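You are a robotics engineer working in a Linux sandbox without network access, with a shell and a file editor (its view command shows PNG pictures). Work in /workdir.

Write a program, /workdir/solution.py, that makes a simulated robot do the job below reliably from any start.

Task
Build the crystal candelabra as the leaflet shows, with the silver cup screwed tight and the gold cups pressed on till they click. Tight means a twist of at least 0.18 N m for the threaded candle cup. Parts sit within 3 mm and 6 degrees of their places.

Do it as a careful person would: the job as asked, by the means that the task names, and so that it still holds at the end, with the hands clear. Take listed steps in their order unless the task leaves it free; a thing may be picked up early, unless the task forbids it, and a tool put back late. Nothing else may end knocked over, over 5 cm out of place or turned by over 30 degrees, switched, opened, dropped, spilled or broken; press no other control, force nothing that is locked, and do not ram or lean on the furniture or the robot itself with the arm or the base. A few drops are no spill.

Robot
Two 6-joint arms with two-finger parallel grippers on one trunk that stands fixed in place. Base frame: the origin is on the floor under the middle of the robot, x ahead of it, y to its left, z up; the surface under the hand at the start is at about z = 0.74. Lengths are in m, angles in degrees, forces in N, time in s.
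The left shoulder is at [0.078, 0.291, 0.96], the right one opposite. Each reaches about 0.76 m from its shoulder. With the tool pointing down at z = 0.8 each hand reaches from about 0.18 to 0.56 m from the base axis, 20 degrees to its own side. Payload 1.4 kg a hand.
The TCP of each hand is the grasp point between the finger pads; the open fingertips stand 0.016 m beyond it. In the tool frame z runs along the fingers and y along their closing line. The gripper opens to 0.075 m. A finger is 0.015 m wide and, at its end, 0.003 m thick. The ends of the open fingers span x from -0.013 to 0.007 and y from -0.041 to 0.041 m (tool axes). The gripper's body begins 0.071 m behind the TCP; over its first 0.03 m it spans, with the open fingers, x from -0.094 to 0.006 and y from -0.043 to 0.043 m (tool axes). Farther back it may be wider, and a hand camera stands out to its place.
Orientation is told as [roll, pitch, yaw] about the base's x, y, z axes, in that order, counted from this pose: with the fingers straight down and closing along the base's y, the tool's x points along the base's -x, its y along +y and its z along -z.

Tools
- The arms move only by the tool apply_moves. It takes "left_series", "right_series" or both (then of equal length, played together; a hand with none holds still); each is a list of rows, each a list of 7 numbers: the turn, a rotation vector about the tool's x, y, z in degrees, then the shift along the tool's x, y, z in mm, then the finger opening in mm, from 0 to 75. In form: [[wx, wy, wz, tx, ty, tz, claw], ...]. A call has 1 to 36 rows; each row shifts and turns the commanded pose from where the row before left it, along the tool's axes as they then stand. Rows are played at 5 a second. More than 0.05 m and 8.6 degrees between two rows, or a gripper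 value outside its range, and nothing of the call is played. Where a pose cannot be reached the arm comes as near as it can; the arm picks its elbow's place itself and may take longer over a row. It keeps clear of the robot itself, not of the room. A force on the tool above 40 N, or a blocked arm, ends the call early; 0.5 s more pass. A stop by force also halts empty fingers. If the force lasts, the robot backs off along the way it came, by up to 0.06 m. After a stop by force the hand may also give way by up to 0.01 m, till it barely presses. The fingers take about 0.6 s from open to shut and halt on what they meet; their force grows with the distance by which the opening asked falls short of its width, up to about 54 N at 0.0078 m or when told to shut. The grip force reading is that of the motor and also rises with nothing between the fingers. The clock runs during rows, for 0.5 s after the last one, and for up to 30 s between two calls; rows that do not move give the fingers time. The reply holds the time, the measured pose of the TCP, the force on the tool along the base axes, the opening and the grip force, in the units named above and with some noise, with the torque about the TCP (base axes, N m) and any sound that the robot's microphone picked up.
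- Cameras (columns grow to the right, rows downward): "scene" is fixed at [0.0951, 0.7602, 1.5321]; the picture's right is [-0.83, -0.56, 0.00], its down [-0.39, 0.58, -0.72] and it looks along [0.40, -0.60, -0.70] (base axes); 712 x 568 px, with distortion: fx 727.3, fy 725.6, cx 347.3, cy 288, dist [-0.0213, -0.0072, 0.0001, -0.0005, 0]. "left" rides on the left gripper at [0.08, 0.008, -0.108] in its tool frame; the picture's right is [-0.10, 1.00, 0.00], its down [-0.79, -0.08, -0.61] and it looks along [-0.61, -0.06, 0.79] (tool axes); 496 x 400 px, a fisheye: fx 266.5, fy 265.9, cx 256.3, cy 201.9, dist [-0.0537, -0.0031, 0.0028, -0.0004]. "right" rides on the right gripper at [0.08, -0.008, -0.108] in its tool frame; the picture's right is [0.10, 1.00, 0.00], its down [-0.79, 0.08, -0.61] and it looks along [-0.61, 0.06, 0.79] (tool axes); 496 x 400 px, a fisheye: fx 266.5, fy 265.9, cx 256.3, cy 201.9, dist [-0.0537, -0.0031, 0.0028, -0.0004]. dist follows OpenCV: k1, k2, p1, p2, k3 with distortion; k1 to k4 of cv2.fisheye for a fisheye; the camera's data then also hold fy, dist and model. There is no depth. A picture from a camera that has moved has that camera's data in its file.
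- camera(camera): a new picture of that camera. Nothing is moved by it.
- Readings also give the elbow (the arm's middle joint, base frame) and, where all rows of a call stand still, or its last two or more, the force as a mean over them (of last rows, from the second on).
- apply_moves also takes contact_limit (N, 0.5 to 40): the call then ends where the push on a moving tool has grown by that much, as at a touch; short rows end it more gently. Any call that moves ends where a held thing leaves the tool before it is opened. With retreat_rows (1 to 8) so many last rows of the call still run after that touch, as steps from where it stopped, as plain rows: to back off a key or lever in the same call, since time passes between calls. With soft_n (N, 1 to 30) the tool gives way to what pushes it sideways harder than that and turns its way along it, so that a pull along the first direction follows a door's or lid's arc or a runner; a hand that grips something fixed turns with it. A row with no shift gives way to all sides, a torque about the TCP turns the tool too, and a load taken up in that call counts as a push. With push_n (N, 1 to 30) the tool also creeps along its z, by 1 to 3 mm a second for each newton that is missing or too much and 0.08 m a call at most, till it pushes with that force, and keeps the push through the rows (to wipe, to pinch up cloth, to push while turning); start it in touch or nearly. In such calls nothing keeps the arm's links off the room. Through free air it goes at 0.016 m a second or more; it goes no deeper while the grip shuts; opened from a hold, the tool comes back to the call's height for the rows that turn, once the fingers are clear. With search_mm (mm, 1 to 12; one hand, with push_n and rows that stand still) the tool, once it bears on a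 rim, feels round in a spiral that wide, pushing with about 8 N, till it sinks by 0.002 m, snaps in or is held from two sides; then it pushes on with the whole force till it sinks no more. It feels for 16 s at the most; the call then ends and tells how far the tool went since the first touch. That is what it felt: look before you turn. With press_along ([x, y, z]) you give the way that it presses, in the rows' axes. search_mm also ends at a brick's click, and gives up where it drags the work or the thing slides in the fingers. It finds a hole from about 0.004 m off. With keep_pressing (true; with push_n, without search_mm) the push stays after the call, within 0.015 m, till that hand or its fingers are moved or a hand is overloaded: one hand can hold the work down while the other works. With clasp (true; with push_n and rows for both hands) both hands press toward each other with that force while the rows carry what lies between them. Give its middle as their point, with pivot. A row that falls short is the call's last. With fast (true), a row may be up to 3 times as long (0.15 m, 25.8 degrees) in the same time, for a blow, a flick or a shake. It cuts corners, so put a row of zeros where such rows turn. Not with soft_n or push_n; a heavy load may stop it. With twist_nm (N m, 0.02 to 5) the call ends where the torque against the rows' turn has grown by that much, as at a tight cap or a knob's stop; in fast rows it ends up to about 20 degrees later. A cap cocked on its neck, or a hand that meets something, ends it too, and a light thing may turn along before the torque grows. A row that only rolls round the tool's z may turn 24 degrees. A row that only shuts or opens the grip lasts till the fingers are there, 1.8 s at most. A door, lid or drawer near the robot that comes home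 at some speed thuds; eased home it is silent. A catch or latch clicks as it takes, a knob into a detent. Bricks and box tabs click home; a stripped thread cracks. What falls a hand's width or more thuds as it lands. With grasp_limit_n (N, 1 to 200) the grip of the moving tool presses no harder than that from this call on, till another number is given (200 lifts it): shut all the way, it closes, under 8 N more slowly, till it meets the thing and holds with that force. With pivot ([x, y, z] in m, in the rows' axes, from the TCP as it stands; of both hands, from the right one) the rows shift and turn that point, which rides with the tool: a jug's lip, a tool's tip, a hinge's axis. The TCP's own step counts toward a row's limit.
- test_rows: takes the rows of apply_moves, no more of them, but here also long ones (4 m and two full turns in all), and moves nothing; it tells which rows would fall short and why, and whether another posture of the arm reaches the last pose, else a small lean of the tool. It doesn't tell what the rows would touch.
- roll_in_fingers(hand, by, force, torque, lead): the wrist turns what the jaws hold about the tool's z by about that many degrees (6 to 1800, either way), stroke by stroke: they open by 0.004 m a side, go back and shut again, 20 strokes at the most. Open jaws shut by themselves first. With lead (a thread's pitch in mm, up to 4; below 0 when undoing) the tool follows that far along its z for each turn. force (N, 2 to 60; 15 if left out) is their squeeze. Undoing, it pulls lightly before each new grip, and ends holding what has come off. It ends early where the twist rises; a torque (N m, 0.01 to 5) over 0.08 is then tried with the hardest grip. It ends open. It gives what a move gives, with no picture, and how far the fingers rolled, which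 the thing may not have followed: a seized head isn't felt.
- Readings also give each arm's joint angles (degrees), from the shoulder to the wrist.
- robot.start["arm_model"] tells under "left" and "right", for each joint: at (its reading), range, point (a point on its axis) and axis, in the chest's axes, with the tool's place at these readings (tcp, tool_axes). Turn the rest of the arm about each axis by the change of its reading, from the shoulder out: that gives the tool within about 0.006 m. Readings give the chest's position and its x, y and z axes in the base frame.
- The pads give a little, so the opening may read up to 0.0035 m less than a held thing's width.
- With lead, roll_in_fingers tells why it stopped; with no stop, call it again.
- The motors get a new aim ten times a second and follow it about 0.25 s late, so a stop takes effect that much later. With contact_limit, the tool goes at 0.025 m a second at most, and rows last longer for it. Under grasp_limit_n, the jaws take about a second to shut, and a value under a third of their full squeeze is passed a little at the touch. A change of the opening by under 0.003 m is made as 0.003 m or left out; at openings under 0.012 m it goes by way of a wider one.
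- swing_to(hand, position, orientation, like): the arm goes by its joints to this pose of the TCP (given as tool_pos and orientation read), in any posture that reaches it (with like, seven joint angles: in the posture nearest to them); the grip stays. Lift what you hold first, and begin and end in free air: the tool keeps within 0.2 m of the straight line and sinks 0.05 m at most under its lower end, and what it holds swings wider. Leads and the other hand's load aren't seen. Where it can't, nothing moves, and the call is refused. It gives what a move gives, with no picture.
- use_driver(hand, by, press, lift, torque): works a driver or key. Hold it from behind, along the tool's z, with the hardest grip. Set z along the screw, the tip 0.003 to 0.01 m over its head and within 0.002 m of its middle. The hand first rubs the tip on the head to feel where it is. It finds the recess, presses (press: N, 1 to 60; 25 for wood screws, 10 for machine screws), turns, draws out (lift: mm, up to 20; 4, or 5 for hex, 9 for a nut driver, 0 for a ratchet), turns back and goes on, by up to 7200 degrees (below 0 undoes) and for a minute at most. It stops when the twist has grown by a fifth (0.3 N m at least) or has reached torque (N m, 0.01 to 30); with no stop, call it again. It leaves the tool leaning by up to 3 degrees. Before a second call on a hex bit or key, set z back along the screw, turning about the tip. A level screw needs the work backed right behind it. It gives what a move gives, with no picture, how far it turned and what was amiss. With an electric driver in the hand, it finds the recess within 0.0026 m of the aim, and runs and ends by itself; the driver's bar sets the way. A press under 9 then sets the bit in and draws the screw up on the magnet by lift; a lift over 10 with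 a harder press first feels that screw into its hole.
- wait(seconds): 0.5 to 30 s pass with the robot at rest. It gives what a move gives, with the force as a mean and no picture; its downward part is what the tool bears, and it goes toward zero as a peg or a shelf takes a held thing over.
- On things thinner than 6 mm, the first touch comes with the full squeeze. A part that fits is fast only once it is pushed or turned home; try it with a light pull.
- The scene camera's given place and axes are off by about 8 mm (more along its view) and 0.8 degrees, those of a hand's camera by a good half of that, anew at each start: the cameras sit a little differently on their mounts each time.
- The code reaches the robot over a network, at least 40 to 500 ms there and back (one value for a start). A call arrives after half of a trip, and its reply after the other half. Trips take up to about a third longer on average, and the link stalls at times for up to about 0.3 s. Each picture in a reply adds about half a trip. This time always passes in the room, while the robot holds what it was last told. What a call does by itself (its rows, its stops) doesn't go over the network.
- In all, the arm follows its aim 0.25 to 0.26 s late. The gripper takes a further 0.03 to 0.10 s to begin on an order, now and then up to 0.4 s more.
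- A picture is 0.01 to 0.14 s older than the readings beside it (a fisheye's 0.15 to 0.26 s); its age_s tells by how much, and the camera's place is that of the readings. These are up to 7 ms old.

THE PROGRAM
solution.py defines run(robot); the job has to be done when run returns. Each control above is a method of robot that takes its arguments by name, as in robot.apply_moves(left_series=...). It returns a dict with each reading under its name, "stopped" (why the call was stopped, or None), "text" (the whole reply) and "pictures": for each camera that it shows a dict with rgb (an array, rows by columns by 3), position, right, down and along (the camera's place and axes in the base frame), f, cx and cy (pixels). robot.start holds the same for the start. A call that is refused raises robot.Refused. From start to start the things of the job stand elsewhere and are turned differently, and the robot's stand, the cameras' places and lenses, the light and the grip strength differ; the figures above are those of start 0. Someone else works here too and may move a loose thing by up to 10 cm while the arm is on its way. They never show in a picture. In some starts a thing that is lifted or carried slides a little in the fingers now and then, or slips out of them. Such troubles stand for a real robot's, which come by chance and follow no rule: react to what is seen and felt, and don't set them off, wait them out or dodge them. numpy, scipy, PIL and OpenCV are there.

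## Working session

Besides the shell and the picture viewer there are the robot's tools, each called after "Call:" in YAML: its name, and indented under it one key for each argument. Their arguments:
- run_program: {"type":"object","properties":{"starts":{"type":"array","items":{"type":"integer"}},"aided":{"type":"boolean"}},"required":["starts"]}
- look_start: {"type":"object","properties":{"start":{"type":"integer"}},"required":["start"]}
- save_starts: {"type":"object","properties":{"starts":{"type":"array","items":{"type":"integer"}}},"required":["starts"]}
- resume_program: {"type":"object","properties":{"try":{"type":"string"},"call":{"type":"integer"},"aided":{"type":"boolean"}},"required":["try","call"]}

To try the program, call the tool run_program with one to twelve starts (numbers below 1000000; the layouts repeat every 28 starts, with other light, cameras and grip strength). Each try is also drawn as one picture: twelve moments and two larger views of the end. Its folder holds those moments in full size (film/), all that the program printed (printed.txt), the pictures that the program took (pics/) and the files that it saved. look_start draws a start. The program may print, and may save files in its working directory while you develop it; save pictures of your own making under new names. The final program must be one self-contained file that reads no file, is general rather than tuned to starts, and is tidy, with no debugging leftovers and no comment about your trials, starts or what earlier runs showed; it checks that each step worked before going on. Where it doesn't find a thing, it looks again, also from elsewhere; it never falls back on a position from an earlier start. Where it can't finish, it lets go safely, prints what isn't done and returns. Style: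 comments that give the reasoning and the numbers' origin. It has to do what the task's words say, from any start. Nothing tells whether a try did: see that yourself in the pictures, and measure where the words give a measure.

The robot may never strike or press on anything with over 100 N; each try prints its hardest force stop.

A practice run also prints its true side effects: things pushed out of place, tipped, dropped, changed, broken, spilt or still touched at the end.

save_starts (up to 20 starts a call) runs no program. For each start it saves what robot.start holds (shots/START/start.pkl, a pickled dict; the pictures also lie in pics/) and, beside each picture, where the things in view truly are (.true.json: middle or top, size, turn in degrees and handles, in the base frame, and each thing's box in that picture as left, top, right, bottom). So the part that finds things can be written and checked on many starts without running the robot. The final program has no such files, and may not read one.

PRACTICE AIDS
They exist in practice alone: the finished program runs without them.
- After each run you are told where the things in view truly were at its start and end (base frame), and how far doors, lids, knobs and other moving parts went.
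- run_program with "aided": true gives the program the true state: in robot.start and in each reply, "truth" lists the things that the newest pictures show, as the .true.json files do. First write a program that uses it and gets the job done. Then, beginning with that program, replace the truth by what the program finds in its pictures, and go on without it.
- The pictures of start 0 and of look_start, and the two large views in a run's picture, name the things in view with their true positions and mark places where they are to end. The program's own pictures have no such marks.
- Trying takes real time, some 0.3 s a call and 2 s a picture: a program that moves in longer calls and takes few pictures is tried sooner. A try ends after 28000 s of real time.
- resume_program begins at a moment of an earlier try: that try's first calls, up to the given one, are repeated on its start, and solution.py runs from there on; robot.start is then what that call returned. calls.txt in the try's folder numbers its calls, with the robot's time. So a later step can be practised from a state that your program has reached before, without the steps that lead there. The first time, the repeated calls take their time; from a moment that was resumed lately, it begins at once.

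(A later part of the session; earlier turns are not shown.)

```bash
cd /workdir; cat src/45_calib.py src/50_motion.py src/55_grips.py
```

```text
def find_features(picture):
    """SIFT points off the gripper, as rays in the camera's axes and unit descriptors."""
    grey = cv2.cvtColor(picture.rgb, cv2.COLOR_RGB2GRAY)
    mask = cv2.erode(picture.free.astype(np.uint8), np.ones((9, 9), np.uint8))
    points, looks = cv2.SIFT_create(contrastThreshold=0.02).detectAndCompute(grey, mask)
    if len(points) < 2:
        return np.zeros((0, 3)), np.zeros((0, 128), np.float32)
    # Large blobs shift with the viewpoint. OpenCV's SIFT reads a quarter pixel too far.
    small = np.array([p.size < 6 for p in points])
    rays = picture.local_rays(np.array([p.pt for p in points]) - 0.25)
    return rays[small], np.sqrt(looks / looks.sum(1, keepdims=True))[small]


def match_features(a, b):
    """Index pairs that choose each other clearly and agree on one relative camera pose."""
    (rays_a, looks_a), (rays_b, looks_b) = a, b
    none = np.zeros((0, 2), int)
    if min(len(rays_a), len(rays_b)) < 15:
        return none
    alike = looks_a @ looks_b.T
    best = alike.argmax(1)
    second, first = (1 - np.partition(alike, -2, axis=1)[:, -2:]).T
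    i = np.nonzero((alike.argmax(0)[best] == np.arange(len(best))) & (first < 0.64 * second))[0]
    if len(i) < 15:
        return none
    u, v = rays_a[i], rays_b[best[i]]
    _, good = cv2.findEssentialMat(u[:, :2] / u[:, 2:], v[:, :2] / v[:, 2:], np.eye(3), cv2.RANSAC, 0.999, 0.004)
    return none if good is None or good.sum() < 15 else np.c_[i, best[i]][good[:, 0] > 0]


class Calibration:
    """Bundle adjustment of the arms' errors on whatever points the pictures share."""

    # What the model leaves unexplained in a single picture (play in the joints).
    PLAY = np.r_[[0.07 * DEG] * 3, [0.15 * MM] * 3]

    def __init__(self, models):
        self.models, self.pictures, self.features, self.matches = models, [], [], []

    def add(self, picture):
        features = find_features(picture)
        self.matches += [(len(self.features), k, match_features(features, known))
                         for k, known in enumerate(self.features)]
        self.pictures.append(picture)
        self.features.append(features)

    def tracks(self):
        """Chains of matched points, one per picture at most, as (picture, track, ray) arrays."""
        chain = {}
        for i, k, pairs in sorted(self.matches, key=lambda m: -len(m[2])):
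            for a, b in pairs.tolist():
                one, two = chain.setdefault((i, a), {i: a}), chain.setdefault((k, b), {k: b})
                if one is not two and not one.keys() & two.keys():
                    one.update(two)
                    chain.update({seen: one for seen in two.items()})
        chains = [c for c in {id(c): c for c in chain.values()}.values() if len(c) >= 3]
        seen = [(i, n, self.features[i][0][a]) for n, c in enumerate(chains) for i, a in c.items()]
        if len(chains) < 100:
            raise Trouble("the pictures share too few points to calibrate the arms")
        return [np.array(column) for column in zip(*seen)]

    def solve(self, rough=20.0):
        """Fit the errors; `rough` is how many pixels the present model may be off."""
        shot, track, local = self.tracks()
        count, points, each = len(self.pictures), track.max() + 1, len(ArmModel.USUAL)
        focal = self.pictures[0].focal[0]
        nudges, weight, far = np.zeros((count, 6)), np.ones(len(shot)), np.ones(len(shot))
        prior = np.r_[ArmModel.SCATTER, ArmModel.SCATTER, np.tile(self.PLAY, count)] ** -2.0

        def total(index, size, values):
            out = np.zeros((size,) + values.shape[1:])
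            np.add.at(out, index, values)
            return out

        # The tolerance shrinks step by step, so that wrong matches drop out as the model improves.
        for tolerance in np.r_[np.geomspace(rough, 0.7, 14), [0.7] * 4]:
            eye = np.array([p.camera.p for p in self.pictures])[shot]
            ray = np.einsum("nij,nj->ni", np.array([p.camera.R for p in self.pictures])[shot], local)
            for _ in range(2):
                across = (np.eye(3) - ray[:, :, None] * ray[:, None]) * (weight / far**2)[:, None, None]
                place = np.linalg.solve(total(track, points, across) + 1e-9 * np.eye(3),
                                        total(track, points, across @ eye[..., None]))[..., 0]
                far = np.maximum(norm(place[track] - eye), 0.1)
            to = unit(place[track] - eye)
            miss = (to - ray) * focal
            weight = (1 + (norm(miss) / tolerance) ** 2) ** -2.0 * (far > 0.1) + 1e-6
            by_point = (np.eye(3) - to[:, :, None] * to[:, None]) * (focal / far)[:, None, None]
            J = np.concatenate([skew(ray) * focal, -by_point, by_point], 2)
            weighted = J.transpose(0, 2, 1) * (weight * 2 / tolerance**2)[:, None, None]
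            H, g = weighted @ J, (weighted @ miss[..., None])[..., 0]
            # Eliminate the points (Schur complement), which leaves six unknowns a picture.
            cross = np.zeros((count, 6, points, 3))
            cross[shot, :, track] = H[:, :6, 6:]
            inner = np.linalg.inv(total(track, points, H[:, 6:, 6:]) + 0.01 * np.eye(3))
            through = (cross.reshape(-1, points, 3).transpose(1, 0, 2) @ inner).transpose(1, 0, 2).reshape(6 * count, -1)
            S = -through @ cross.reshape(6 * count, -1).T
            b = total(shot, count, g[:, :6]).ravel() - through @ total(track, points, g[:, 6:]).ravel()
            T = np.c_[np.zeros((6 * count, 2 * each)), np.eye(6 * count)]
            for i, (picture, own) in enumerate(zip(self.pictures, total(shot, count, H[:, :6, :6]))):
                rows, first = slice(6 * i, 6 * i + 6), each * HANDS.index(picture.hand)
                S[rows, rows] += own
                T[rows, first:first + each] = picture.model.camera_slopes(picture.read, picture.torque)
            now = np.concatenate([self.models[h].errors - ArmModel.USUAL for h in HANDS] + [nudges.ravel()])
            step = -np.linalg.solve(T.T @ S @ T + np.diag(prior), T.T @ b + prior * now)
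            for k, hand in enumerate(HANDS):
                self.models[hand].set(self.models[hand].errors + step[each * k:each * (k + 1)])
            nudges += step[2 * each:].reshape(-1, 6)
            for picture, nudge in zip(self.pictures, nudges):
                picture.place(nudge)
        self.nudges = nudges
        self.support = np.bincount(shot, norm(miss) < 1, count)
        self.points = place[np.bincount(track, norm(miss) < 0.7, points) >= 4]
        return float(np.median(norm(miss)))



# ======================================================================================
# Keeping clear of things, and moving an arm
# ======================================================================================

class Obstacles:
    """Surface dots to keep clear of, sorted into cells so that most can be ruled out at once."""

    def __init__(self, dots):
        dots = np.concatenate([[(0, 0, -1.0)], *dots])
        cells, index, self.counts = np.unique(np.floor(dots / (16 * MM)) @ [1, 1e3, 1e6],
                                              return_inverse=True, return_counts=True)
        self.dots, self.firsts = dots[np.argsort(index)], np.cumsum(self.counts) - self.counts
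        low, high = np.minimum.reduceat(self.dots, self.firsts), np.maximum.reduceat(self.dots, self.firsts)
        self.centres, self.radii = (low + high) / 2, norm(high - low) / 2

    def gap(self, body, within):
        """The body's distance from the dots at each of its poses, told only up to `within`."""
        poses = body.pose[...]
        gaps = np.full(len(poses.p), within)
        pose, cell = np.nonzero(cdist(poses @ body.shape.middle, self.centres) < self.radii + body.shape.radius + within)
        rough = body.shape.distance(poses[pose].local(self.centres[cell]))
        np.minimum.at(gaps, pose, rough + self.radii[cell])
        near = (rough - self.radii[cell] < gaps[pose]) & (gaps[pose] > 0)
        pose, cell = pose[near], cell[near]
        counts = self.counts[cell]
        dot = np.repeat(self.firsts[cell] - np.cumsum(counts) + counts, counts) + np.arange(counts.sum())
        pose = np.repeat(pose, counts)
        np.minimum.at(gaps, pose, body.shape.distance(poses[pose].local(self.dots[dot])))
        return gaps


def height(body):
    """How far the body's lowest point is above the table."""
    return body.pose.p[..., 2] + (body.pose.R[..., 2, :] @ body.shape.hull.T).min(-1) - TABLE


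def ways_out(tool):
    """Directions in which an open hand may leave what stands between its fingers."""
    level = unit(tool.axis * [1, 1, 0] - 0.01 * tool.R[:, 0])
    return unit(np.array([-tool.axis, UP - tool.axis, UP, -level, 0.3 * UP - level]))


def joint_line(a, b, step):
    """Postures from a (left out) to b, so that no part of the arm moves much more than a step between two."""
    count = max(1, math.ceil(norm((b - a) * JOINT_LEVERS) / step))
    return a + (b - a) * (np.arange(1, count + 1) / count)[:, None]


JOINT_LEVERS = np.array([0.5, 0.5, 0.45, 0.25, 0.2, 0.14])  # about how far the hand is from each axis


class Arm:
    """One arm in true coordinates, with the part that it holds."""

    def __init__(self, rig, hand):
        self.rig, self.hand, self.model = rig, hand, ArmModel(hand)
        self.aim, self.claw = self.read, 75 * MM
        self.held = self.grip = self.way = None  # the part, its pose in the tool frame, and the kind of grip
        self.load = NO_LOAD  # what the command makes up for

    @property
    def other(self):
        return self.rig.arms[OTHER[self.hand]]

    def reading(self, name):
        return np.asarray(self.rig.reading[f"{self.hand}_{name}"], float)

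    @property
    def read(self):
        roll, pitch, yaw = self.reading("orientation") * DEG
        return Pose(about(2, yaw) @ about(1, pitch) @ about(0, roll) @ np.diag([-1.0, 1, -1]), self.reading("tool_pos"))

    @property
    def q(self):
        read = inverse(self.model.stated, self.read)
        return self.model.true_joints(read, self.model.torque(read, self.load))

    @property
    def tool(self):
        return forward(self.model.base, self.q)

    @property
    def gap(self):
        return float(self.reading("finger_gap"))

    def joints(self, tool):
        return inverse(self.model.base, tool)

    def bodies(self, q=None, gap=None):
        """Fingers, palm, camera and links, now or at the given postures."""
        q = self.q if q is None else q
        origins, axes = link_frames(self.model.base, q)
        links = [Body(shape, Pose(axes[..., k, :, :], origins[..., k, :])) for k, shape in LINK_SHAPES.items()]
        return gripper(self.hand, forward(self.model.base, q), self.gap if gap is None else gap) + links

    def clearance(self, q, obstacles, gap=None, cargo=None, within=0.03, table=True):
        """For each posture, how far the arm and its cargo (a body in the tool frame) are from table and obstacles."""
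        bodies = self.bodies(q, gap)
        if cargo:
            bodies.append(Body(cargo.shape, forward(self.model.base, q) @ cargo.pose))
        # The trunk and the stands are behind x = 0.14; only the hand could swing into them.
        clear = np.minimum.reduce([height(body) for body in bodies if table] + [np.full(len(q), within)]
                                  + [body.middle[:, 0] - 0.14 - 0.6 * body.shape.radius for body in bodies[:4]])
        for body in bodies:
            live = np.nonzero(clear > 0)[0]
            clear[live] = np.minimum(clear[live], obstacles.gap(Body(body.shape, body.pose[live]), within))
        return clear

    @property
    def cargo(self):
        return self.held and Body(self.held.shape, self.grip)

    def route(self, goal, obstacles, margin=18 * MM):
        """A free way to a posture: straight if it can be, else over a roadmap whose legs are checked on demand."""
        ends = np.array([self.q, goal])
        room = self.clearance(ends, obstacles, cargo=self.cargo)
        room -= 0.3 * np.abs(room)

        def free(q):
            # Near an end that is itself close to something, the margin is only built up gradually.
            need = (room + cdist(q * JOINT_LEVERS, ends * JOINT_LEVERS) ** 2 / 1.5).min(1)
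            return self.clearance(q, obstacles, cargo=self.cargo, within=margin) >= np.minimum(need, margin)

        nodes, random = ends, np.random.default_rng(0)
        blocked, known = set(), set()
        for spread in (0, 0.15, 0.3, 0.6):
            if spread:
                more = ends[0] + (ends[1] - ends[0]) * random.uniform(-0.1, 1.1, (150, 1)).clip(0, 1)
                more += random.normal(0, spread, more.shape) - np.array([0, 1, 0, 0, 0, 0]) * spread
                # The way out of a tight place is mostly straight back or up.
                for tool in (forward(self.model.base, end) for end in ends if len(nodes) == 2):
                    out = ways_out(tool)[:, None] * np.array([0.03, 0.06, 0.11])[:, None]
                    more = np.r_[self.joints(tool.shifted(out.reshape(-1, 3))), more]
                more = more[self.model.slack(more) > 1 * DEG]
                nodes = np.r_[nodes, more[free(more)][:70]]
            cost = cdist(nodes * JOINT_LEVERS, nodes * JOINT_LEVERS) + 0.05
            for _ in range(80):
                for i, k in blocked:
                    cost[i, k] = cost[k, i] = 0
                before, path = dijkstra(cost, indices=1, return_predecessors=True)[1], [0]
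                if before[0] < 0:
                    break
                while path[-1] != 1:
                    path.append(before[path[-1]])
                for leg in zip(path, path[1:]):
                    if leg not in known and not free(joint_line(nodes[leg[0]], nodes[leg[1]], 12 * MM)).all():
                        blocked.add(leg)
                        break
                    known.add(leg)
                else:
                    return nodes[path]
        if margin > 10 * MM:
            return self.route(goal, obstacles, 7 * MM)
        raise Trouble(f"no free way for the {self.hand} arm")

    def rows(self, aims):
        """Rows that take the commanded pose through these poses."""
        rows = []
        for aim in aims:
            move = np.r_[rotvec(self.aim.R.T @ aim.R) / DEG, self.aim.local(aim.p) / MM]
            rows.append([*move.tolist(), float(np.clip(self.claw / MM, 0, 75))])
            self.aim = aim
        return rows

    def play(self, aims, **options):
        """Command these poses in turn; returns why the move was stopped, if it was."""
        for first in range(0, len(aims), 36):
            stopped = self.rig.call("apply_moves", **{f"{self.hand}_series": self.rows(aims[first:first + 36])}, **options)
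            if stopped:
                self.aim = self.command(self.q, self.load)
                return stopped
        return None

    def command(self, q, load):
        """What to ask of the soft joints so that they come to rest at q under this load."""
        lead = load_torque(self.model.base, q, load) / STIFFNESS
        return forward(self.model.stated, self.model.read_joints(q, load) - lead)

    @property
    def lag(self):
        """How far the tool trails its command for other reasons than its load: friction, or a touch."""
        return self.aim.minus(self.command(self.q, self.load))

    def follow(self, nodes):
        """Travel through these postures, at some two thirds of what a row may do."""
        # The commanded pose is only known by adding up rows; on average it has no lag.
        self.aim = self.aim.plus(-0.3 * self.lag)
        legs = [joint_line(a, b, 2 * MM) for a, b in zip(nodes, nodes[1:])]
        corners = np.cumsum([len(leg) for leg in legs]) - 1
        dense, aims, last = self.command(np.concatenate(legs), self.load), [], self.aim
        for k in range(corners[-1] + 1):
            move = dense[k].minus(last)
            if k in corners or norm(move[:3]) > 7 * DEG or norm(move[3:]) > 35 * MM:
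                aims.append(last := dense[k])
        if stopped := self.play(aims + [last]):
            raise Trouble(f"the {self.hand} arm was {stopped}")

    def glide(self, goal, step=10 * MM, load=None, **options):
        """Move the tool straight to a pose, keeping its present lag; a new load is taken up first."""
        start, lag, load = self.tool, self.lag, self.load if load is None else load
        move, aims = goal.minus(start), []
        ramp = int(norm(load[:3] - self.load[:3]) / 3)
        for k in range(ramp):
            force = self.load[:3] + (load[:3] - self.load[:3]) * (k + 1) / (ramp + 1)
            aims.append(self.command(self.q, np.r_[force, load[3:]]).plus(lag))
        count = max(1, math.ceil(norm(move[3:]) / step), math.ceil(norm(move[:3]) / (5 * DEG)))
        q = self.joints(start.plus(move * (np.arange(1, count + 1) / count)[:, None]))
        if self.model.slack(q).min() < -1 * DEG:
            raise Trouble(f"out of reach of the {self.hand} arm")
        line, self.load = self.command(q, load).plus(lag), load
        return self.play(aims + [line[k] for k in [*range(count), count - 1]], **options)

    def settle(self, goal, within=1 * MM, tries=3):
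        """Work off what friction has left of a move."""
        for _ in range(tries):
            if norm(goal.p - self.tool.p) < within:
                break
            self.glide(goal)

    def weight(self, share=1.0):
        """The load of the part in the fingers."""
        weight, middle = WEIGHTS[self.held.shape]
        return np.r_[-UP * weight * share, self.grip @ (UP * middle * MM)]

    def set_claw(self, opening, **options):
        self.claw = opening
        return self.play([self.aim], **options)


# ======================================================================================
# Choosing grips
# ======================================================================================

SPINS = Pose(about(2, np.arange(36) * 10 * DEG), np.zeros((36, 3)))
# Spots on the pad (x, z in the tool frame, mm) that may bear on a part, and what each costs: the
# nearer to the fingertips, the less pad there is round it.
PAD_SPOTS = (((-2, 1), 0.0), ((0, 6), 0.1), ((1, 9.5), 0.3), ((3, 11.5), 0.6), ((3, 13), 1.2))
# Where each part can be gripped: place (mm), width there (mm), heading of the fingers' plane.
HOLDS = {
    FOOT: [((0, 0, 138), 7, 0)], LARGE_BALL: [((0, 0, 17), 41, 0)], SMALL_BALL: [((0, 0, 15), 35, 0)],
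    RING: [((0, 0, 8), 27.5, 0)], DISH: [((0, 0, 8.5), 53.6, 0)], CANDLE: [((0, 0, 66), 20.4, 0)],
    DROP: [((0, 0, 52.5), 16, 0), ((0, 0, 27), 8.4, 0)],
    GOLD_CUP: [((0, 0, 25), 29, 0), ((0, 0, 4), 18, 0)], SILVER_CUP: [((0, 0, 31), 29, 0), ((0, 0, 7), 18, 0)],
    CROSS_ARM: [((0, -32, 8), 11, 90), ((0, -32, 8), 11, -90), ((-32, 0, 8), 11, 0), ((-32, 0, 8), 11, 180)]}


class Grip:
    """A way to hold a part: the tool's pose in the part's frame.

    The pitch is 0 with the fingers pointing down the part's axis, and grows as they lean forward.
    """

    def __init__(self, shape, hold, pitch, spot, cost):
        place, width, heading = HOLDS[shape][hold]
        self.shape, self.hold, self.pitch, self.cost, self.width = shape, hold, pitch, cost, width * MM
        self.spot = np.array([spot[0], 0, spot[1]]) * MM
        R = attitude(heading * DEG, pitch)
        self.tool = Pose(R, np.array(place) * MM - R @ self.spot)

    def fits(self):
        """Whether the fingers close on the intended place and the part stays off the palm."""
        dots = self.shape.dots
        bodies = gripper("left", self.tool, self.width + 2 * MM)
        return (min(b.distance(dots).min() for b in bodies[:2]) > 0
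                and min(b.distance(dots).min() for b in bodies[2:]) > 4 * MM)


@functools.cache
def grips_of(shape):
    return [Grip(shape, hold, pitch * DEG, spot, cost) for hold in range(len(HOLDS[shape]))
            for pitch in range(-180, 180, 6) for spot, cost in PAD_SPOTS]


def spins_of(shape):
    return SPINS[::18] if shape is CROSS_ARM else SPINS


def strain(arm, q):
    """A cost for postures near a joint's stop or with the elbow nearly straight; inf when out of reach."""
    slack = np.minimum(arm.model.slack(q), np.nan_to_num(q[..., 2] + 70 * DEG))
    return np.where(slack > 2 * DEG, np.maximum(1 - slack / (14 * DEG), 0) ** 2 * 1.5, np.inf)


def crowding(clear, least=1.5 * MM):
    """A cost for passing close to things."""
    return np.where(clear > least, np.maximum(1 - clear / (9 * MM), 0) ** 2 * 2, np.inf)
```

```bash
cd /workdir; cat src/60_rig.py src/65_skills.py
```

```text
# ======================================================================================
# The robot with what it knows of the table, and its skills
# ======================================================================================

class Part(Body):
    """A part of the kit."""

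    def __init__(self, shape, pose):
        super().__init__(shape, pose)
        self.built, self.host = False, None  # whether it is in its place, and on which part

    def __str__(self):
        return self.shape.name


class Rig:
    def __init__(self, robot):
        self.robot, self.reading = robot, robot.start
        self.arms = {hand: Arm(self, hand) for hand in HANDS}
        self.parts, self.clutter = [], np.zeros((0, 3))

    def call(self, control, **arguments):
        self.reading = getattr(self.robot, control)(**arguments)
        for arm in self.arms.values():
            if arm.held:
                arm.held.pose = arm.tool @ arm.grip
        return self.reading["stopped"]

    def picture(self, arm):
        data = self.robot.camera(camera=arm.hand)["pictures"][arm.hand]
        return Picture(data, arm.model, arm.gap, arm.other.bodies(), arm.load)

    def others(self, *parts):
        return [part for part in self.parts if part not in parts]

    def family(self, part):
        """The part with all that sits on it."""
        return [part] + [member for child in self.parts if child.host is part for member in self.family(child)]

    def obstacles(self, arm=None, but=()):
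        """What stands on the table and, for a given arm, the other arm too."""
        bodies = self.others(*but, *[a.held for a in self.arms.values()])
        if arm:
            bodies += arm.other.bodies() + [part for part in [arm.other.held] if part and part not in but]
        return Obstacles([self.clutter] + [body.dots() for body in bodies])

    def park(self, arm):
        side = SIDE[arm.hand]
        rest = arm.joints(Pose(attitude(10 * DEG * side, 25 * DEG), [0.33, 0.38 * side, 1.03]))
        if np.abs(arm.q - rest).max() > 3 * DEG:
            arm.follow(arm.route(rest, self.obstacles(arm)))

    def travel(self, arm, q):
        """Take an arm to a posture; the other one steps aside if it is in the way."""
        obstacles = self.obstacles(arm)
        near = Obstacles([body.dots() for body in arm.other.bodies()])
        if not arm.other.held and min(near.gap(b, 0.03).min() for b in arm.bodies(joint_line(arm.q, q, 0.03))) < 0.02:
            self.park(arm.other)
            obstacles = self.obstacles(arm)
        arm.follow(arm.route(q, obstacles))

    # ---- taking things -----------------------------------------------------------------

    def grip_costs(self, arm, grip, tools, obstacles, spare, ways, floor=1.5 * MM):
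        """The cost of reaching each tool pose with the fingers open by `spare` more than the grip needs.

        `ways` are offsets (poses x ways x 3) from which the hand may come. Returns costs and the best offsets.
        """
        cost, best = strain(arm, arm.joints(tools)), ways[:, 0].copy()
        opening = min(grip.width + spare, 75 * MM)
        bodies = gripper(arm.hand, tools, opening)
        cost[np.minimum(height(bodies[0]), height(bodies[1])) < floor] = np.inf
        cost += crowding(height(bodies[3]) - 2 * MM) + crowding(height(bodies[2]))
        live = np.nonzero(np.isfinite(cost))[0]
        if len(live):
            cost[live] += crowding(arm.clearance(arm.joints(tools[live]), obstacles, opening, within=9 * MM, table=False))
            live = live[np.isfinite(cost[live])]
        if len(live):
            shifts = ways[live, :, None] * np.array([0.25, 0.6, 1])[:, None]
            q = arm.joints(Pose(tools.R[live, None, None], tools.p[live, None, None] + shifts))
            trip = strain(arm, q).max(2)
            ok = np.isfinite(trip)
            if ok.any():
                clear = arm.clearance(q[ok].reshape(-1, 6), obstacles, opening, within=9 * MM, table=False)
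                trip[ok] += crowding(clear).reshape(-1, 3).max(1)
            trip += 0.05 * np.arange(trip.shape[1])
            cost[live] += 0.5 * trip.min(1)
            best[live] = ways[live, trip.argmin(1)]
        return cost, best

    def way_to_take(self, arm, part, grip, obstacles):
        """The cheapest way for an arm to take a part with this grip: cost, tool pose, where it comes from."""
        tools = part.pose @ spins_of(part.shape) @ grip.tool
        ways = unit(np.stack([UP - tools.axis, 0 * tools.p + UP, -tools.axis], 1)) * 40 * MM
        cost, ways = self.grip_costs(arm, grip, tools, obstacles, SPARE, ways)
        # The fingers should close level, and the wrist be turned no further than need be.
        cost += 6 * np.abs(tools.R[:, 2, 1]) + 0.15 * np.nan_to_num(arm.joints(tools)[:, 4:] ** 2).sum(1)
        best = np.argmin(cost)
        return cost[best], tools[best], ways[best]

    def way_to_put(self, arm, grip, seats, obstacles, rise=30 * MM):
        """The cheapest of the part's end poses for this grip: cost and that pose."""
        tools = seats @ grip.tool
        cost, _ = self.grip_costs(arm, grip, tools, obstacles, 10 * MM, 0 * tools.p[:, None] + UP * rise)
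        cost += 0.4 * np.nan_to_num(arm.joints(tools)[:, 4:] ** 2).sum(1)
        best = np.argmin(cost)
        return cost[best], seats[best]

    def refit(self, part, pictures, shift, turn_=0.0):
        """Find a part that rests on the table again, near where it was."""
        guess = Guess([part], freedom([shift, shift, 0], 0, turn_))
        others = self.others(part)
        search(guess, pictures, others, 800, 1.5)
        fit([guess], pictures, others)
        return guess

    def take(self, arm, part, grip, force):
        _, tool, way = self.way_to_take(arm, part, grip, self.obstacles())
        arm.claw = min(grip.width + SPARE, 75 * MM)
        self.travel(arm, arm.joints(tool.shifted(way)))
        before = part.pose
        round_ = part.shape is not CROSS_ARM and part.pose.axis[2] > 0.9
        guess = self.refit(part, [self.picture(arm)], 3 * MM, 0 if round_ else 4 * DEG)
        tool = part.pose @ before.inv() @ tool
        arm.settle(tool.shifted(way * 0.5), 2 * MM, 1)
        arm.glide(tool)
        arm.settle(tool, 1.2 * MM)
        self.close_on(arm, part, grip, force)
        arm.glide(arm.tool.shifted(UP * 30 * MM), load=arm.weight())

    def close_on(self, arm, part, grip, force):
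        arm.set_claw(0, grasp_limit_n=force)
        if not -4 * MM < arm.gap - grip.width < 2.5 * MM:
            raise Trouble(f"the fingers closed to {arm.gap / MM:.1f} mm on the {part}")
        # The pads square the part up and centre it.
        held = arm.tool.inv() @ part.pose
        place = held @ (np.array(HOLDS[part.shape][grip.hold][0]) * MM)
        across = held.R @ grip.tool.R[:, 1] if part.shape is CROSS_ARM else unit(np.eye(3)[1] - held.axis * held.axis[1])
        across = across * np.sign(across[1])
        arm.held, arm.grip, arm.way = part, held.turned(swing(across, np.eye(3)[1]), place).shifted([0, -place[1], 0]), grip
        part.pose = arm.tool @ arm.grip

    def held_guess(self, arm, loose=1.0):
        """The part in the fingers can slide between the pads and swivel about the closing line."""
        tool = arm.tool
        sizes = np.r_[1 * DEG, 2 * DEG * loose, 1 * DEG, 1.5 * MM * loose, 0.7 * MM, 1.5 * MM * loose]
        return Guess([arm.held], np.kron(np.eye(2), tool.R) * sizes, tool @ arm.way.spot)

    def see_held(self, arm, pictures, loose=1.0):
        guess, others = self.held_guess(arm, loose), self.others(arm.held)
        search(guess, pictures, others)
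        fit([guess], pictures, others, play=0.3 if len(pictures) == 1 else 2)
        arm.grip = arm.tool.inv() @ arm.held.pose
        return guess

    def let_go(self, arm, spare=10 * MM):
        if norm(arm.load[:3]) > 1:
            arm.glide(arm.tool, load=arm.weight(0))
        part, arm.held = arm.held, None
        arm.set_claw(min(arm.gap + spare + 2 * MM, 75 * MM))
        return part

    def back_off(self, arm, far=35 * MM):
        """Draw the open hand out along whichever line leaves most room."""
        tool, obstacles = arm.tool, self.obstacles(arm)
        ways = ways_out(tool) * far
        q = arm.joints(tool.shifted(ways[:, None] * np.array([0.2, 0.45, 0.7, 1])[:, None]))
        reach = (arm.model.slack(q) > 1 * DEG).all(1)
        room = np.full(len(ways), -1.0)
        room[reach] = np.log(np.maximum(arm.clearance(q[reach].reshape(-1, 6), obstacles), 1e-4) / 1e-4).reshape(-1, 4).sum(1)
        arm.glide(tool.shifted(ways[np.argmax(room)]), load=NO_LOAD)

    # ---- looking -----------------------------------------------------------------------

    def viewpoint(self, arm, spot, merit, far=(0.14, 0.24), obstacles=None, hiding=(), spots=None):
        """A posture from which the arm's camera sees a spot; `merit` rates the directions toward the camera."""
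        random, count = np.random.default_rng(1), 6000
        out = unit(random.normal(size=(count, 3)))
        out[:, 2] = np.abs(out[:, 2]) * 1.15 - 0.15
        out, distance = unit(out), random.uniform(*far, count)
        # The spot is to lie in the half of the picture that the fingers leave free.
        tilt = about(0, random.uniform(8, 26, count) * DEG) @ about(1, random.uniform(-35, 35, count) * DEG)
        down = unit(np.cross(out, random.normal(size=(count, 3))))
        R = np.stack([np.cross(down, -out), down, -out], -1) @ tilt.swapaxes(1, 2)
        q = arm.joints(Pose(R, spot + out * distance[:, None]) @ arm.model.mount.inv())
        cost = strain(arm, q) - merit(out) + 6 * distance + 0.5 * np.nan_to_num(norm((q - arm.q) * JOINT_LEVERS))
        order = np.argsort(cost)[:np.isfinite(cost).sum()]
        obstacles, spots = obstacles or self.obstacles(arm), np.array([spot] if spots is None else spots)
        for some in np.array_split(order, max(1, len(order) // 25)):
            for k in some[arm.clearance(q[some], obstacles, cargo=arm.cargo) > 22 * MM]:
                if hidden(spots, spot + out[k] * distance[k], hiding).mean() < 0.3:
                    return q[k]
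        raise Trouble(f"the {arm.hand} camera has no view of the work")


SPARE = 16 * MM

class Fitter(Rig):
    """Brings parts from the table to their seats."""

    def put_costs(self, arm, part, seats, pitch, holds):
        """The grips with which an arm can set a part at one of the seats, cheapest first."""
        obstacles, found = self.obstacles(but=[part]), []
        wish = {g: g.cost + 0.5 * ((g.pitch / DEG - pitch[0]) / pitch[1]) ** 2 for g in grips_of(part.shape) if g.hold in holds}
        for grip in sorted(wish, key=wish.get):
            if wish[grip] < 4 and grip.fits:
                cost, _ = self.way_to_put(arm, grip, seats, obstacles)
                if np.isfinite(cost):
                    found.append((cost + wish[grip], grip))
        return sorted(found, key=lambda f: f[0])

    def take_costs(self, arm, part):
        obstacles = self.obstacles()
        costs = {g: self.way_to_take(arm, part, g, obstacles)[0] + g.cost for g in grips_of(part.shape) if g.fits}
        return {g: cost for g, cost in costs.items() if np.isfinite(cost)}

    def meetings(self, giver, tool, width, puts):
        """Ways for the other hand to take a part over (all in the part's frame): cost, grip, tool pose, approach."""
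        hand = Obstacles([body.dots() for body in gripper(giver.hand, tool, width + 2 * MM)])
        found = []
        for cost, grip in puts[:24]:
            tools = spins_of(grip.shape) @ grip.tool
            path = Pose(tools.R[:, None], tools.p[:, None] - tools.axis[:, None] * np.array([0, 8, 18, 32])[:, None] * MM)
            path = Pose(path[...].R.reshape(-1, 3, 3), path.p.reshape(-1, 3))
            bodies = gripper(giver.other.hand, path, grip.width + 12 * MM)
            gaps = [hand.gap(body, 20 * MM).reshape(-1, 4).min(1) for body in bodies]
            room = np.minimum(np.minimum(*gaps[:2]), np.minimum(*gaps[2:]) - 10 * MM)
            costs = cost + crowding(room, 3 * MM) * 1.5
            found += [(c, grip, tools[k]) for k, c in enumerate(costs) if np.isfinite(c)]
        return sorted(found, key=lambda f: f[0])

    def plan(self, part, seats, pitch, holds=(0,)):
        """Which arm takes a part, with which grip, and whether it hands the part over."""
        takes = {arm: self.take_costs(arm, part) for arm in self.arms.values()}
        puts = {arm: self.put_costs(arm, part, seats, pitch, holds) for arm in self.arms.values()}
        plans = [(takes[arm][grip] + cost, arm, grip, None) for arm in takes for cost, grip in puts[arm] if grip in takes[arm]]
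        for arm in takes:
            for grip in sorted(takes[arm], key=takes[arm].get)[:14]:
                if puts[arm.other] and takes[arm][grip] + puts[arm.other][0][0] + HANDOVER < min([p[0] for p in plans] + [np.inf]):
                    for meeting in self.meetings(arm, grip.tool, grip.width, puts[arm.other])[:1]:
                        plans.append((takes[arm][grip] + meeting[0] + HANDOVER, arm, grip, puts[arm.other]))
        if not plans:
            raise Trouble(f"no hand can bring the {part} to its place")
        return min(plans, key=lambda p: p[0])

    def hand_over(self, giver, puts):
        taker, part, random = giver.other, giver.held, np.random.default_rng(2)
        meetings = self.meetings(giver, giver.grip.inv(), giver.gap, puts)[:60]
        if not meetings:
            raise Trouble(f"no room for a second hand on the {part}")
        # Try the part in many places and attitudes in front of the chest.
        count = 40000
        which = random.integers(len(meetings), size=count)
        taking = Pose(np.array([m[2].R for m in meetings]), np.array([m[2].p for m in meetings]))[which]
        place = random.uniform([0.3, -0.25, 0.84], [0.52, 0.25, 1.08], (count, 3))
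        R = attitude((-SIDE[taker.hand] * 50 + random.normal(0, 40, count)) * DEG, random.uniform(0, 120, count) * DEG,
                     random.uniform(-120, 120, count) * DEG)
        tools = Pose(R, place)
        qs = (taker.joints(tools), taker.joints(tools.shifted(-tools.axis * 32 * MM)),
              giver.joints(tools @ taking.inv() @ giver.grip.inv()))
        cost = (np.array([m[0] for m in meetings])[which] + strain(taker, qs[0]) + strain(taker, qs[1]) + strain(giver, qs[2])
                + 4 * place[:, 2] + 0.1 * np.nan_to_num(qs[0][:, 4:] ** 2 + qs[2][:, 4:] ** 2).sum(1)
                + 0.5 * np.nan_to_num(norm((qs[2] - giver.q) * JOINT_LEVERS)))
        for built in self.parts:
            cost += 0.2 * built.built * (norm(place[:, :2] - built.middle[:2]) < 0.09)
        obstacles = self.obstacles()
        order = np.argsort(cost)[:min(400, np.isfinite(cost).sum())]
        order = order[np.minimum(taker.clearance(qs[1][order], obstacles), giver.clearance(qs[2][order], obstacles)) > 25 * MM]
        for k in order:
            links = Obstacles([body.dots() for body in giver.bodies(qs[2][k])[4:]])
            if taker.clearance(np.array([qs[0][k], qs[1][k]]), links).min() > 20 * MM:
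                break
        else:
            raise Trouble(f"no place to hand the {part} over")
        _, grip, local = meetings[which[k]]
        self.travel(giver, qs[2][k])
        taker.claw = grip.width + 12 * MM
        tool = part.pose @ local
        self.travel(taker, taker.joints(tool.shifted(-tool.axis * 32 * MM)))
        self.see_held(giver, [self.picture(giver), self.picture(taker)])
        tool = part.pose @ local
        taker.glide(tool.shifted(-tool.axis * 16 * MM))
        taker.glide(tool)
        taker.settle(tool, 1.2 * MM)
        self.close_on(taker, part, grip, 20)
        giver.held = None
        giver.set_claw(giver.gap + 10 * MM)
        self.back_off(giver)
        taker.glide(taker.tool, load=taker.weight())
        self.see_held(taker, [self.picture(taker), self.picture(giver)])

    def watch(self, arm, spot):
        """Put the other hand where it sees the spot from the side, square to this hand's line of sight."""
        own = unit(((arm.tool @ arm.model.mount).p - spot) * [1, 1, 0])

        def merit(out):
            return -4 * (out @ own + 0.35) ** 2 - 6 * (out[:, 2] - 0.35) ** 2

        hiding = arm.bodies() + self.parts
        spots = spot + np.array([(x, y, 3) for x in (-9, 9) for y in (-9, 9)]) * MM
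        self.travel(arm.other, self.viewpoint(arm.other, spot, merit, hiding=hiding, spots=spots))

    def see_build(self, pictures):
        """Follow the work as a whole, which no single stray edge can lead astray."""
        foot = next(p for p in self.parts if p.shape is FOOT)
        whole = self.family(foot)
        others = self.others(*whole)
        search(Guess(whole, freedom(np.array([2, 2, 0.5]) * MM)), pictures, others)
        # The cross arm is loose on the rod until the silver cup clamps it.
        swinging = [self.family(p) for p in whole if p.shape is CROSS_ARM]
        guesses = [Guess([p for p in whole if p not in sum(swinging, [])], freedom(np.array([1, 1, 0.5]) * MM))]
        for bodies in swinging:
            guesses.append(Guess(bodies, freedom(0.4 * MM, 1 * DEG, 2.5 * DEG), bodies[0].pose.p))
            search(guesses[1], pictures, self.others(*bodies))
        fit(guesses, pictures, others, reach=3, play=2)
        return guesses

    def aim(self, arm, seat, host):
        """Look at the held part and its seat's mouth with both cameras; `host` is moved to where the mouth shows."""
        pictures, part = [self.picture(arm), self.picture(arm.other)], arm.held
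        if host is None:
            self.see_build(pictures)
            host = Body(seat.host.shape, seat.host.pose)
        held, mouth = self.held_guess(arm), Guess([host], freedom(0.7 * MM), host.pose @ seat.mouth, 35 * MM)
        others = self.others(part, seat.host)
        search(held, pictures, others + [host])
        search(mouth, pictures, others + [part], 150)
        fit([held, mouth], pictures, others, reach=3, play=2)
        arm.grip = arm.tool.inv() @ part.pose
        return host

    def upright_at(self, arm, place, up=UP):
        """The tool pose that holds the part upright with its lowest point at a place."""
        pose = arm.held.pose
        return Pose(swing(pose.axis, up) @ pose.R, place) @ arm.grip.inv()

    def line_up(self, arm, seat, host=None):
        """Bring the held part just above its seat's mouth; returns the host as the cameras see it there."""
        part, up = arm.held, seat.host.pose.axis
        host = self.aim(arm, seat, host)
        arm.glide(self.upright_at(arm, host.pose @ seat.mouth + up * 6 * MM, up))
        mouth = self.aim(arm, seat, host).pose @ seat.mouth
        # Always coming down, so that friction holds the joints back the same way as in the entry.
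        for rise in (4, 3, 2.5, 2):
            if norm((part.pose.p - mouth)[:2]) < seat.play:
                break
            arm.glide(self.upright_at(arm, mouth + up * rise * MM, up))
        return host

    def lower(self, arm, depth, step=4 * MM):
        """Move the held part straight down; returns how far it fell short."""
        before = arm.held.pose.p
        arm.glide(arm.tool.shifted(-UP * depth), step)
        return depth - (before - arm.held.pose.p)[2]

    def enter(self, arm, seat):
        """Start the held part on its seat. A blocked part shows as lag, since the soft wrist gives first."""
        part, host = arm.held, None
        for _ in range(4):
            host = self.line_up(arm, seat, host)
            mouth, lag = host.pose @ seat.mouth, arm.lag
            for depth in (3 * MM, min(8 * MM, seat.depth - 1 * MM)):
                self.lower(arm, part.pose.p[2] - mouth[2] + depth, 2.5 * MM)
                print("   entering", (part.pose.p - mouth) / MM, (arm.lag - lag)[3:] / MM)
                if mouth[2] - part.pose.p[2] < depth - 2.5 * MM or norm((part.pose.p - mouth)[:2]) > 3 * MM + seat.play:
                    break
            else:
                return host
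            arm.aim = arm.aim.plus(-arm.lag)
            arm.glide(self.upright_at(arm, mouth + UP * 14 * MM))
            host = None
        raise Trouble(f"the {part} does not go onto its place")

    def sink(self, arm, seat, host):
        """Take the part down as far as the hand has room to; it slides the rest."""
        part = arm.held
        depths = np.linspace(0, part.pose.p[2] - (host.pose @ seat.place)[2], 40)
        q = arm.joints(arm.tool.shifted(-UP * depths[:, None]))
        ok = arm.model.slack(q) > 1 * DEG
        ok[ok] = arm.clearance(q[ok], self.obstacles(arm), arm.gap + 6 * MM) > 2.5 * MM
        left = depths[max(0, np.argmin(np.r_[ok, False]) - 1)] - 1 * MM
        print("   room for", round(left / MM), "of", round(depths[-1] / MM))
        while left > 1 * MM:
            depth = min(left, 40 * MM)
            left -= depth
            if self.lower(arm, depth, 6 * MM) > 4 * MM:
                break
        print("   sunk", (part.pose.p - host.pose @ seat.place) / MM, arm.lag[3:] / MM)

    def leave(self, arm, seat):
        """Let go, and see whether the part has come to sit in its place."""
        part = self.let_go(arm)
        place = seat.host.pose @ seat.place
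        part.pose = Pose(swing(part.pose.axis, seat.host.pose.axis) @ part.pose.R, place)
        self.back_off(arm)
        pictures = [self.picture(arm), self.picture(arm.other)]
        guess = Guess([part], freedom(np.array([1, 1, 2.5]) * MM, 2 * DEG, 3 * DEG * (part.shape is CROSS_ARM)))
        self.see_build(pictures)
        search(guess, pictures, self.others(part))
        fit([guess], pictures, self.others(part), play=2)
        part.built, part.host = True, seat.host
        print("   SEATED", part, (part.pose.p - seat.host.pose @ seat.place) / MM, round(angle_between(part.pose.axis, UP) / DEG, 1))


class Seat:
    """Where a part belongs on its host (mm, host's frame), and the height at which it first engages."""

    def __init__(self, host, place, top, play=0.6):
        self.host, self.place, self.play = host, np.array(place) * MM, play * MM
        self.mouth = np.r_[self.place[:2], top * MM]
        self.depth = self.mouth[2] - self.place[2]


HANDOVER = 1.5
```

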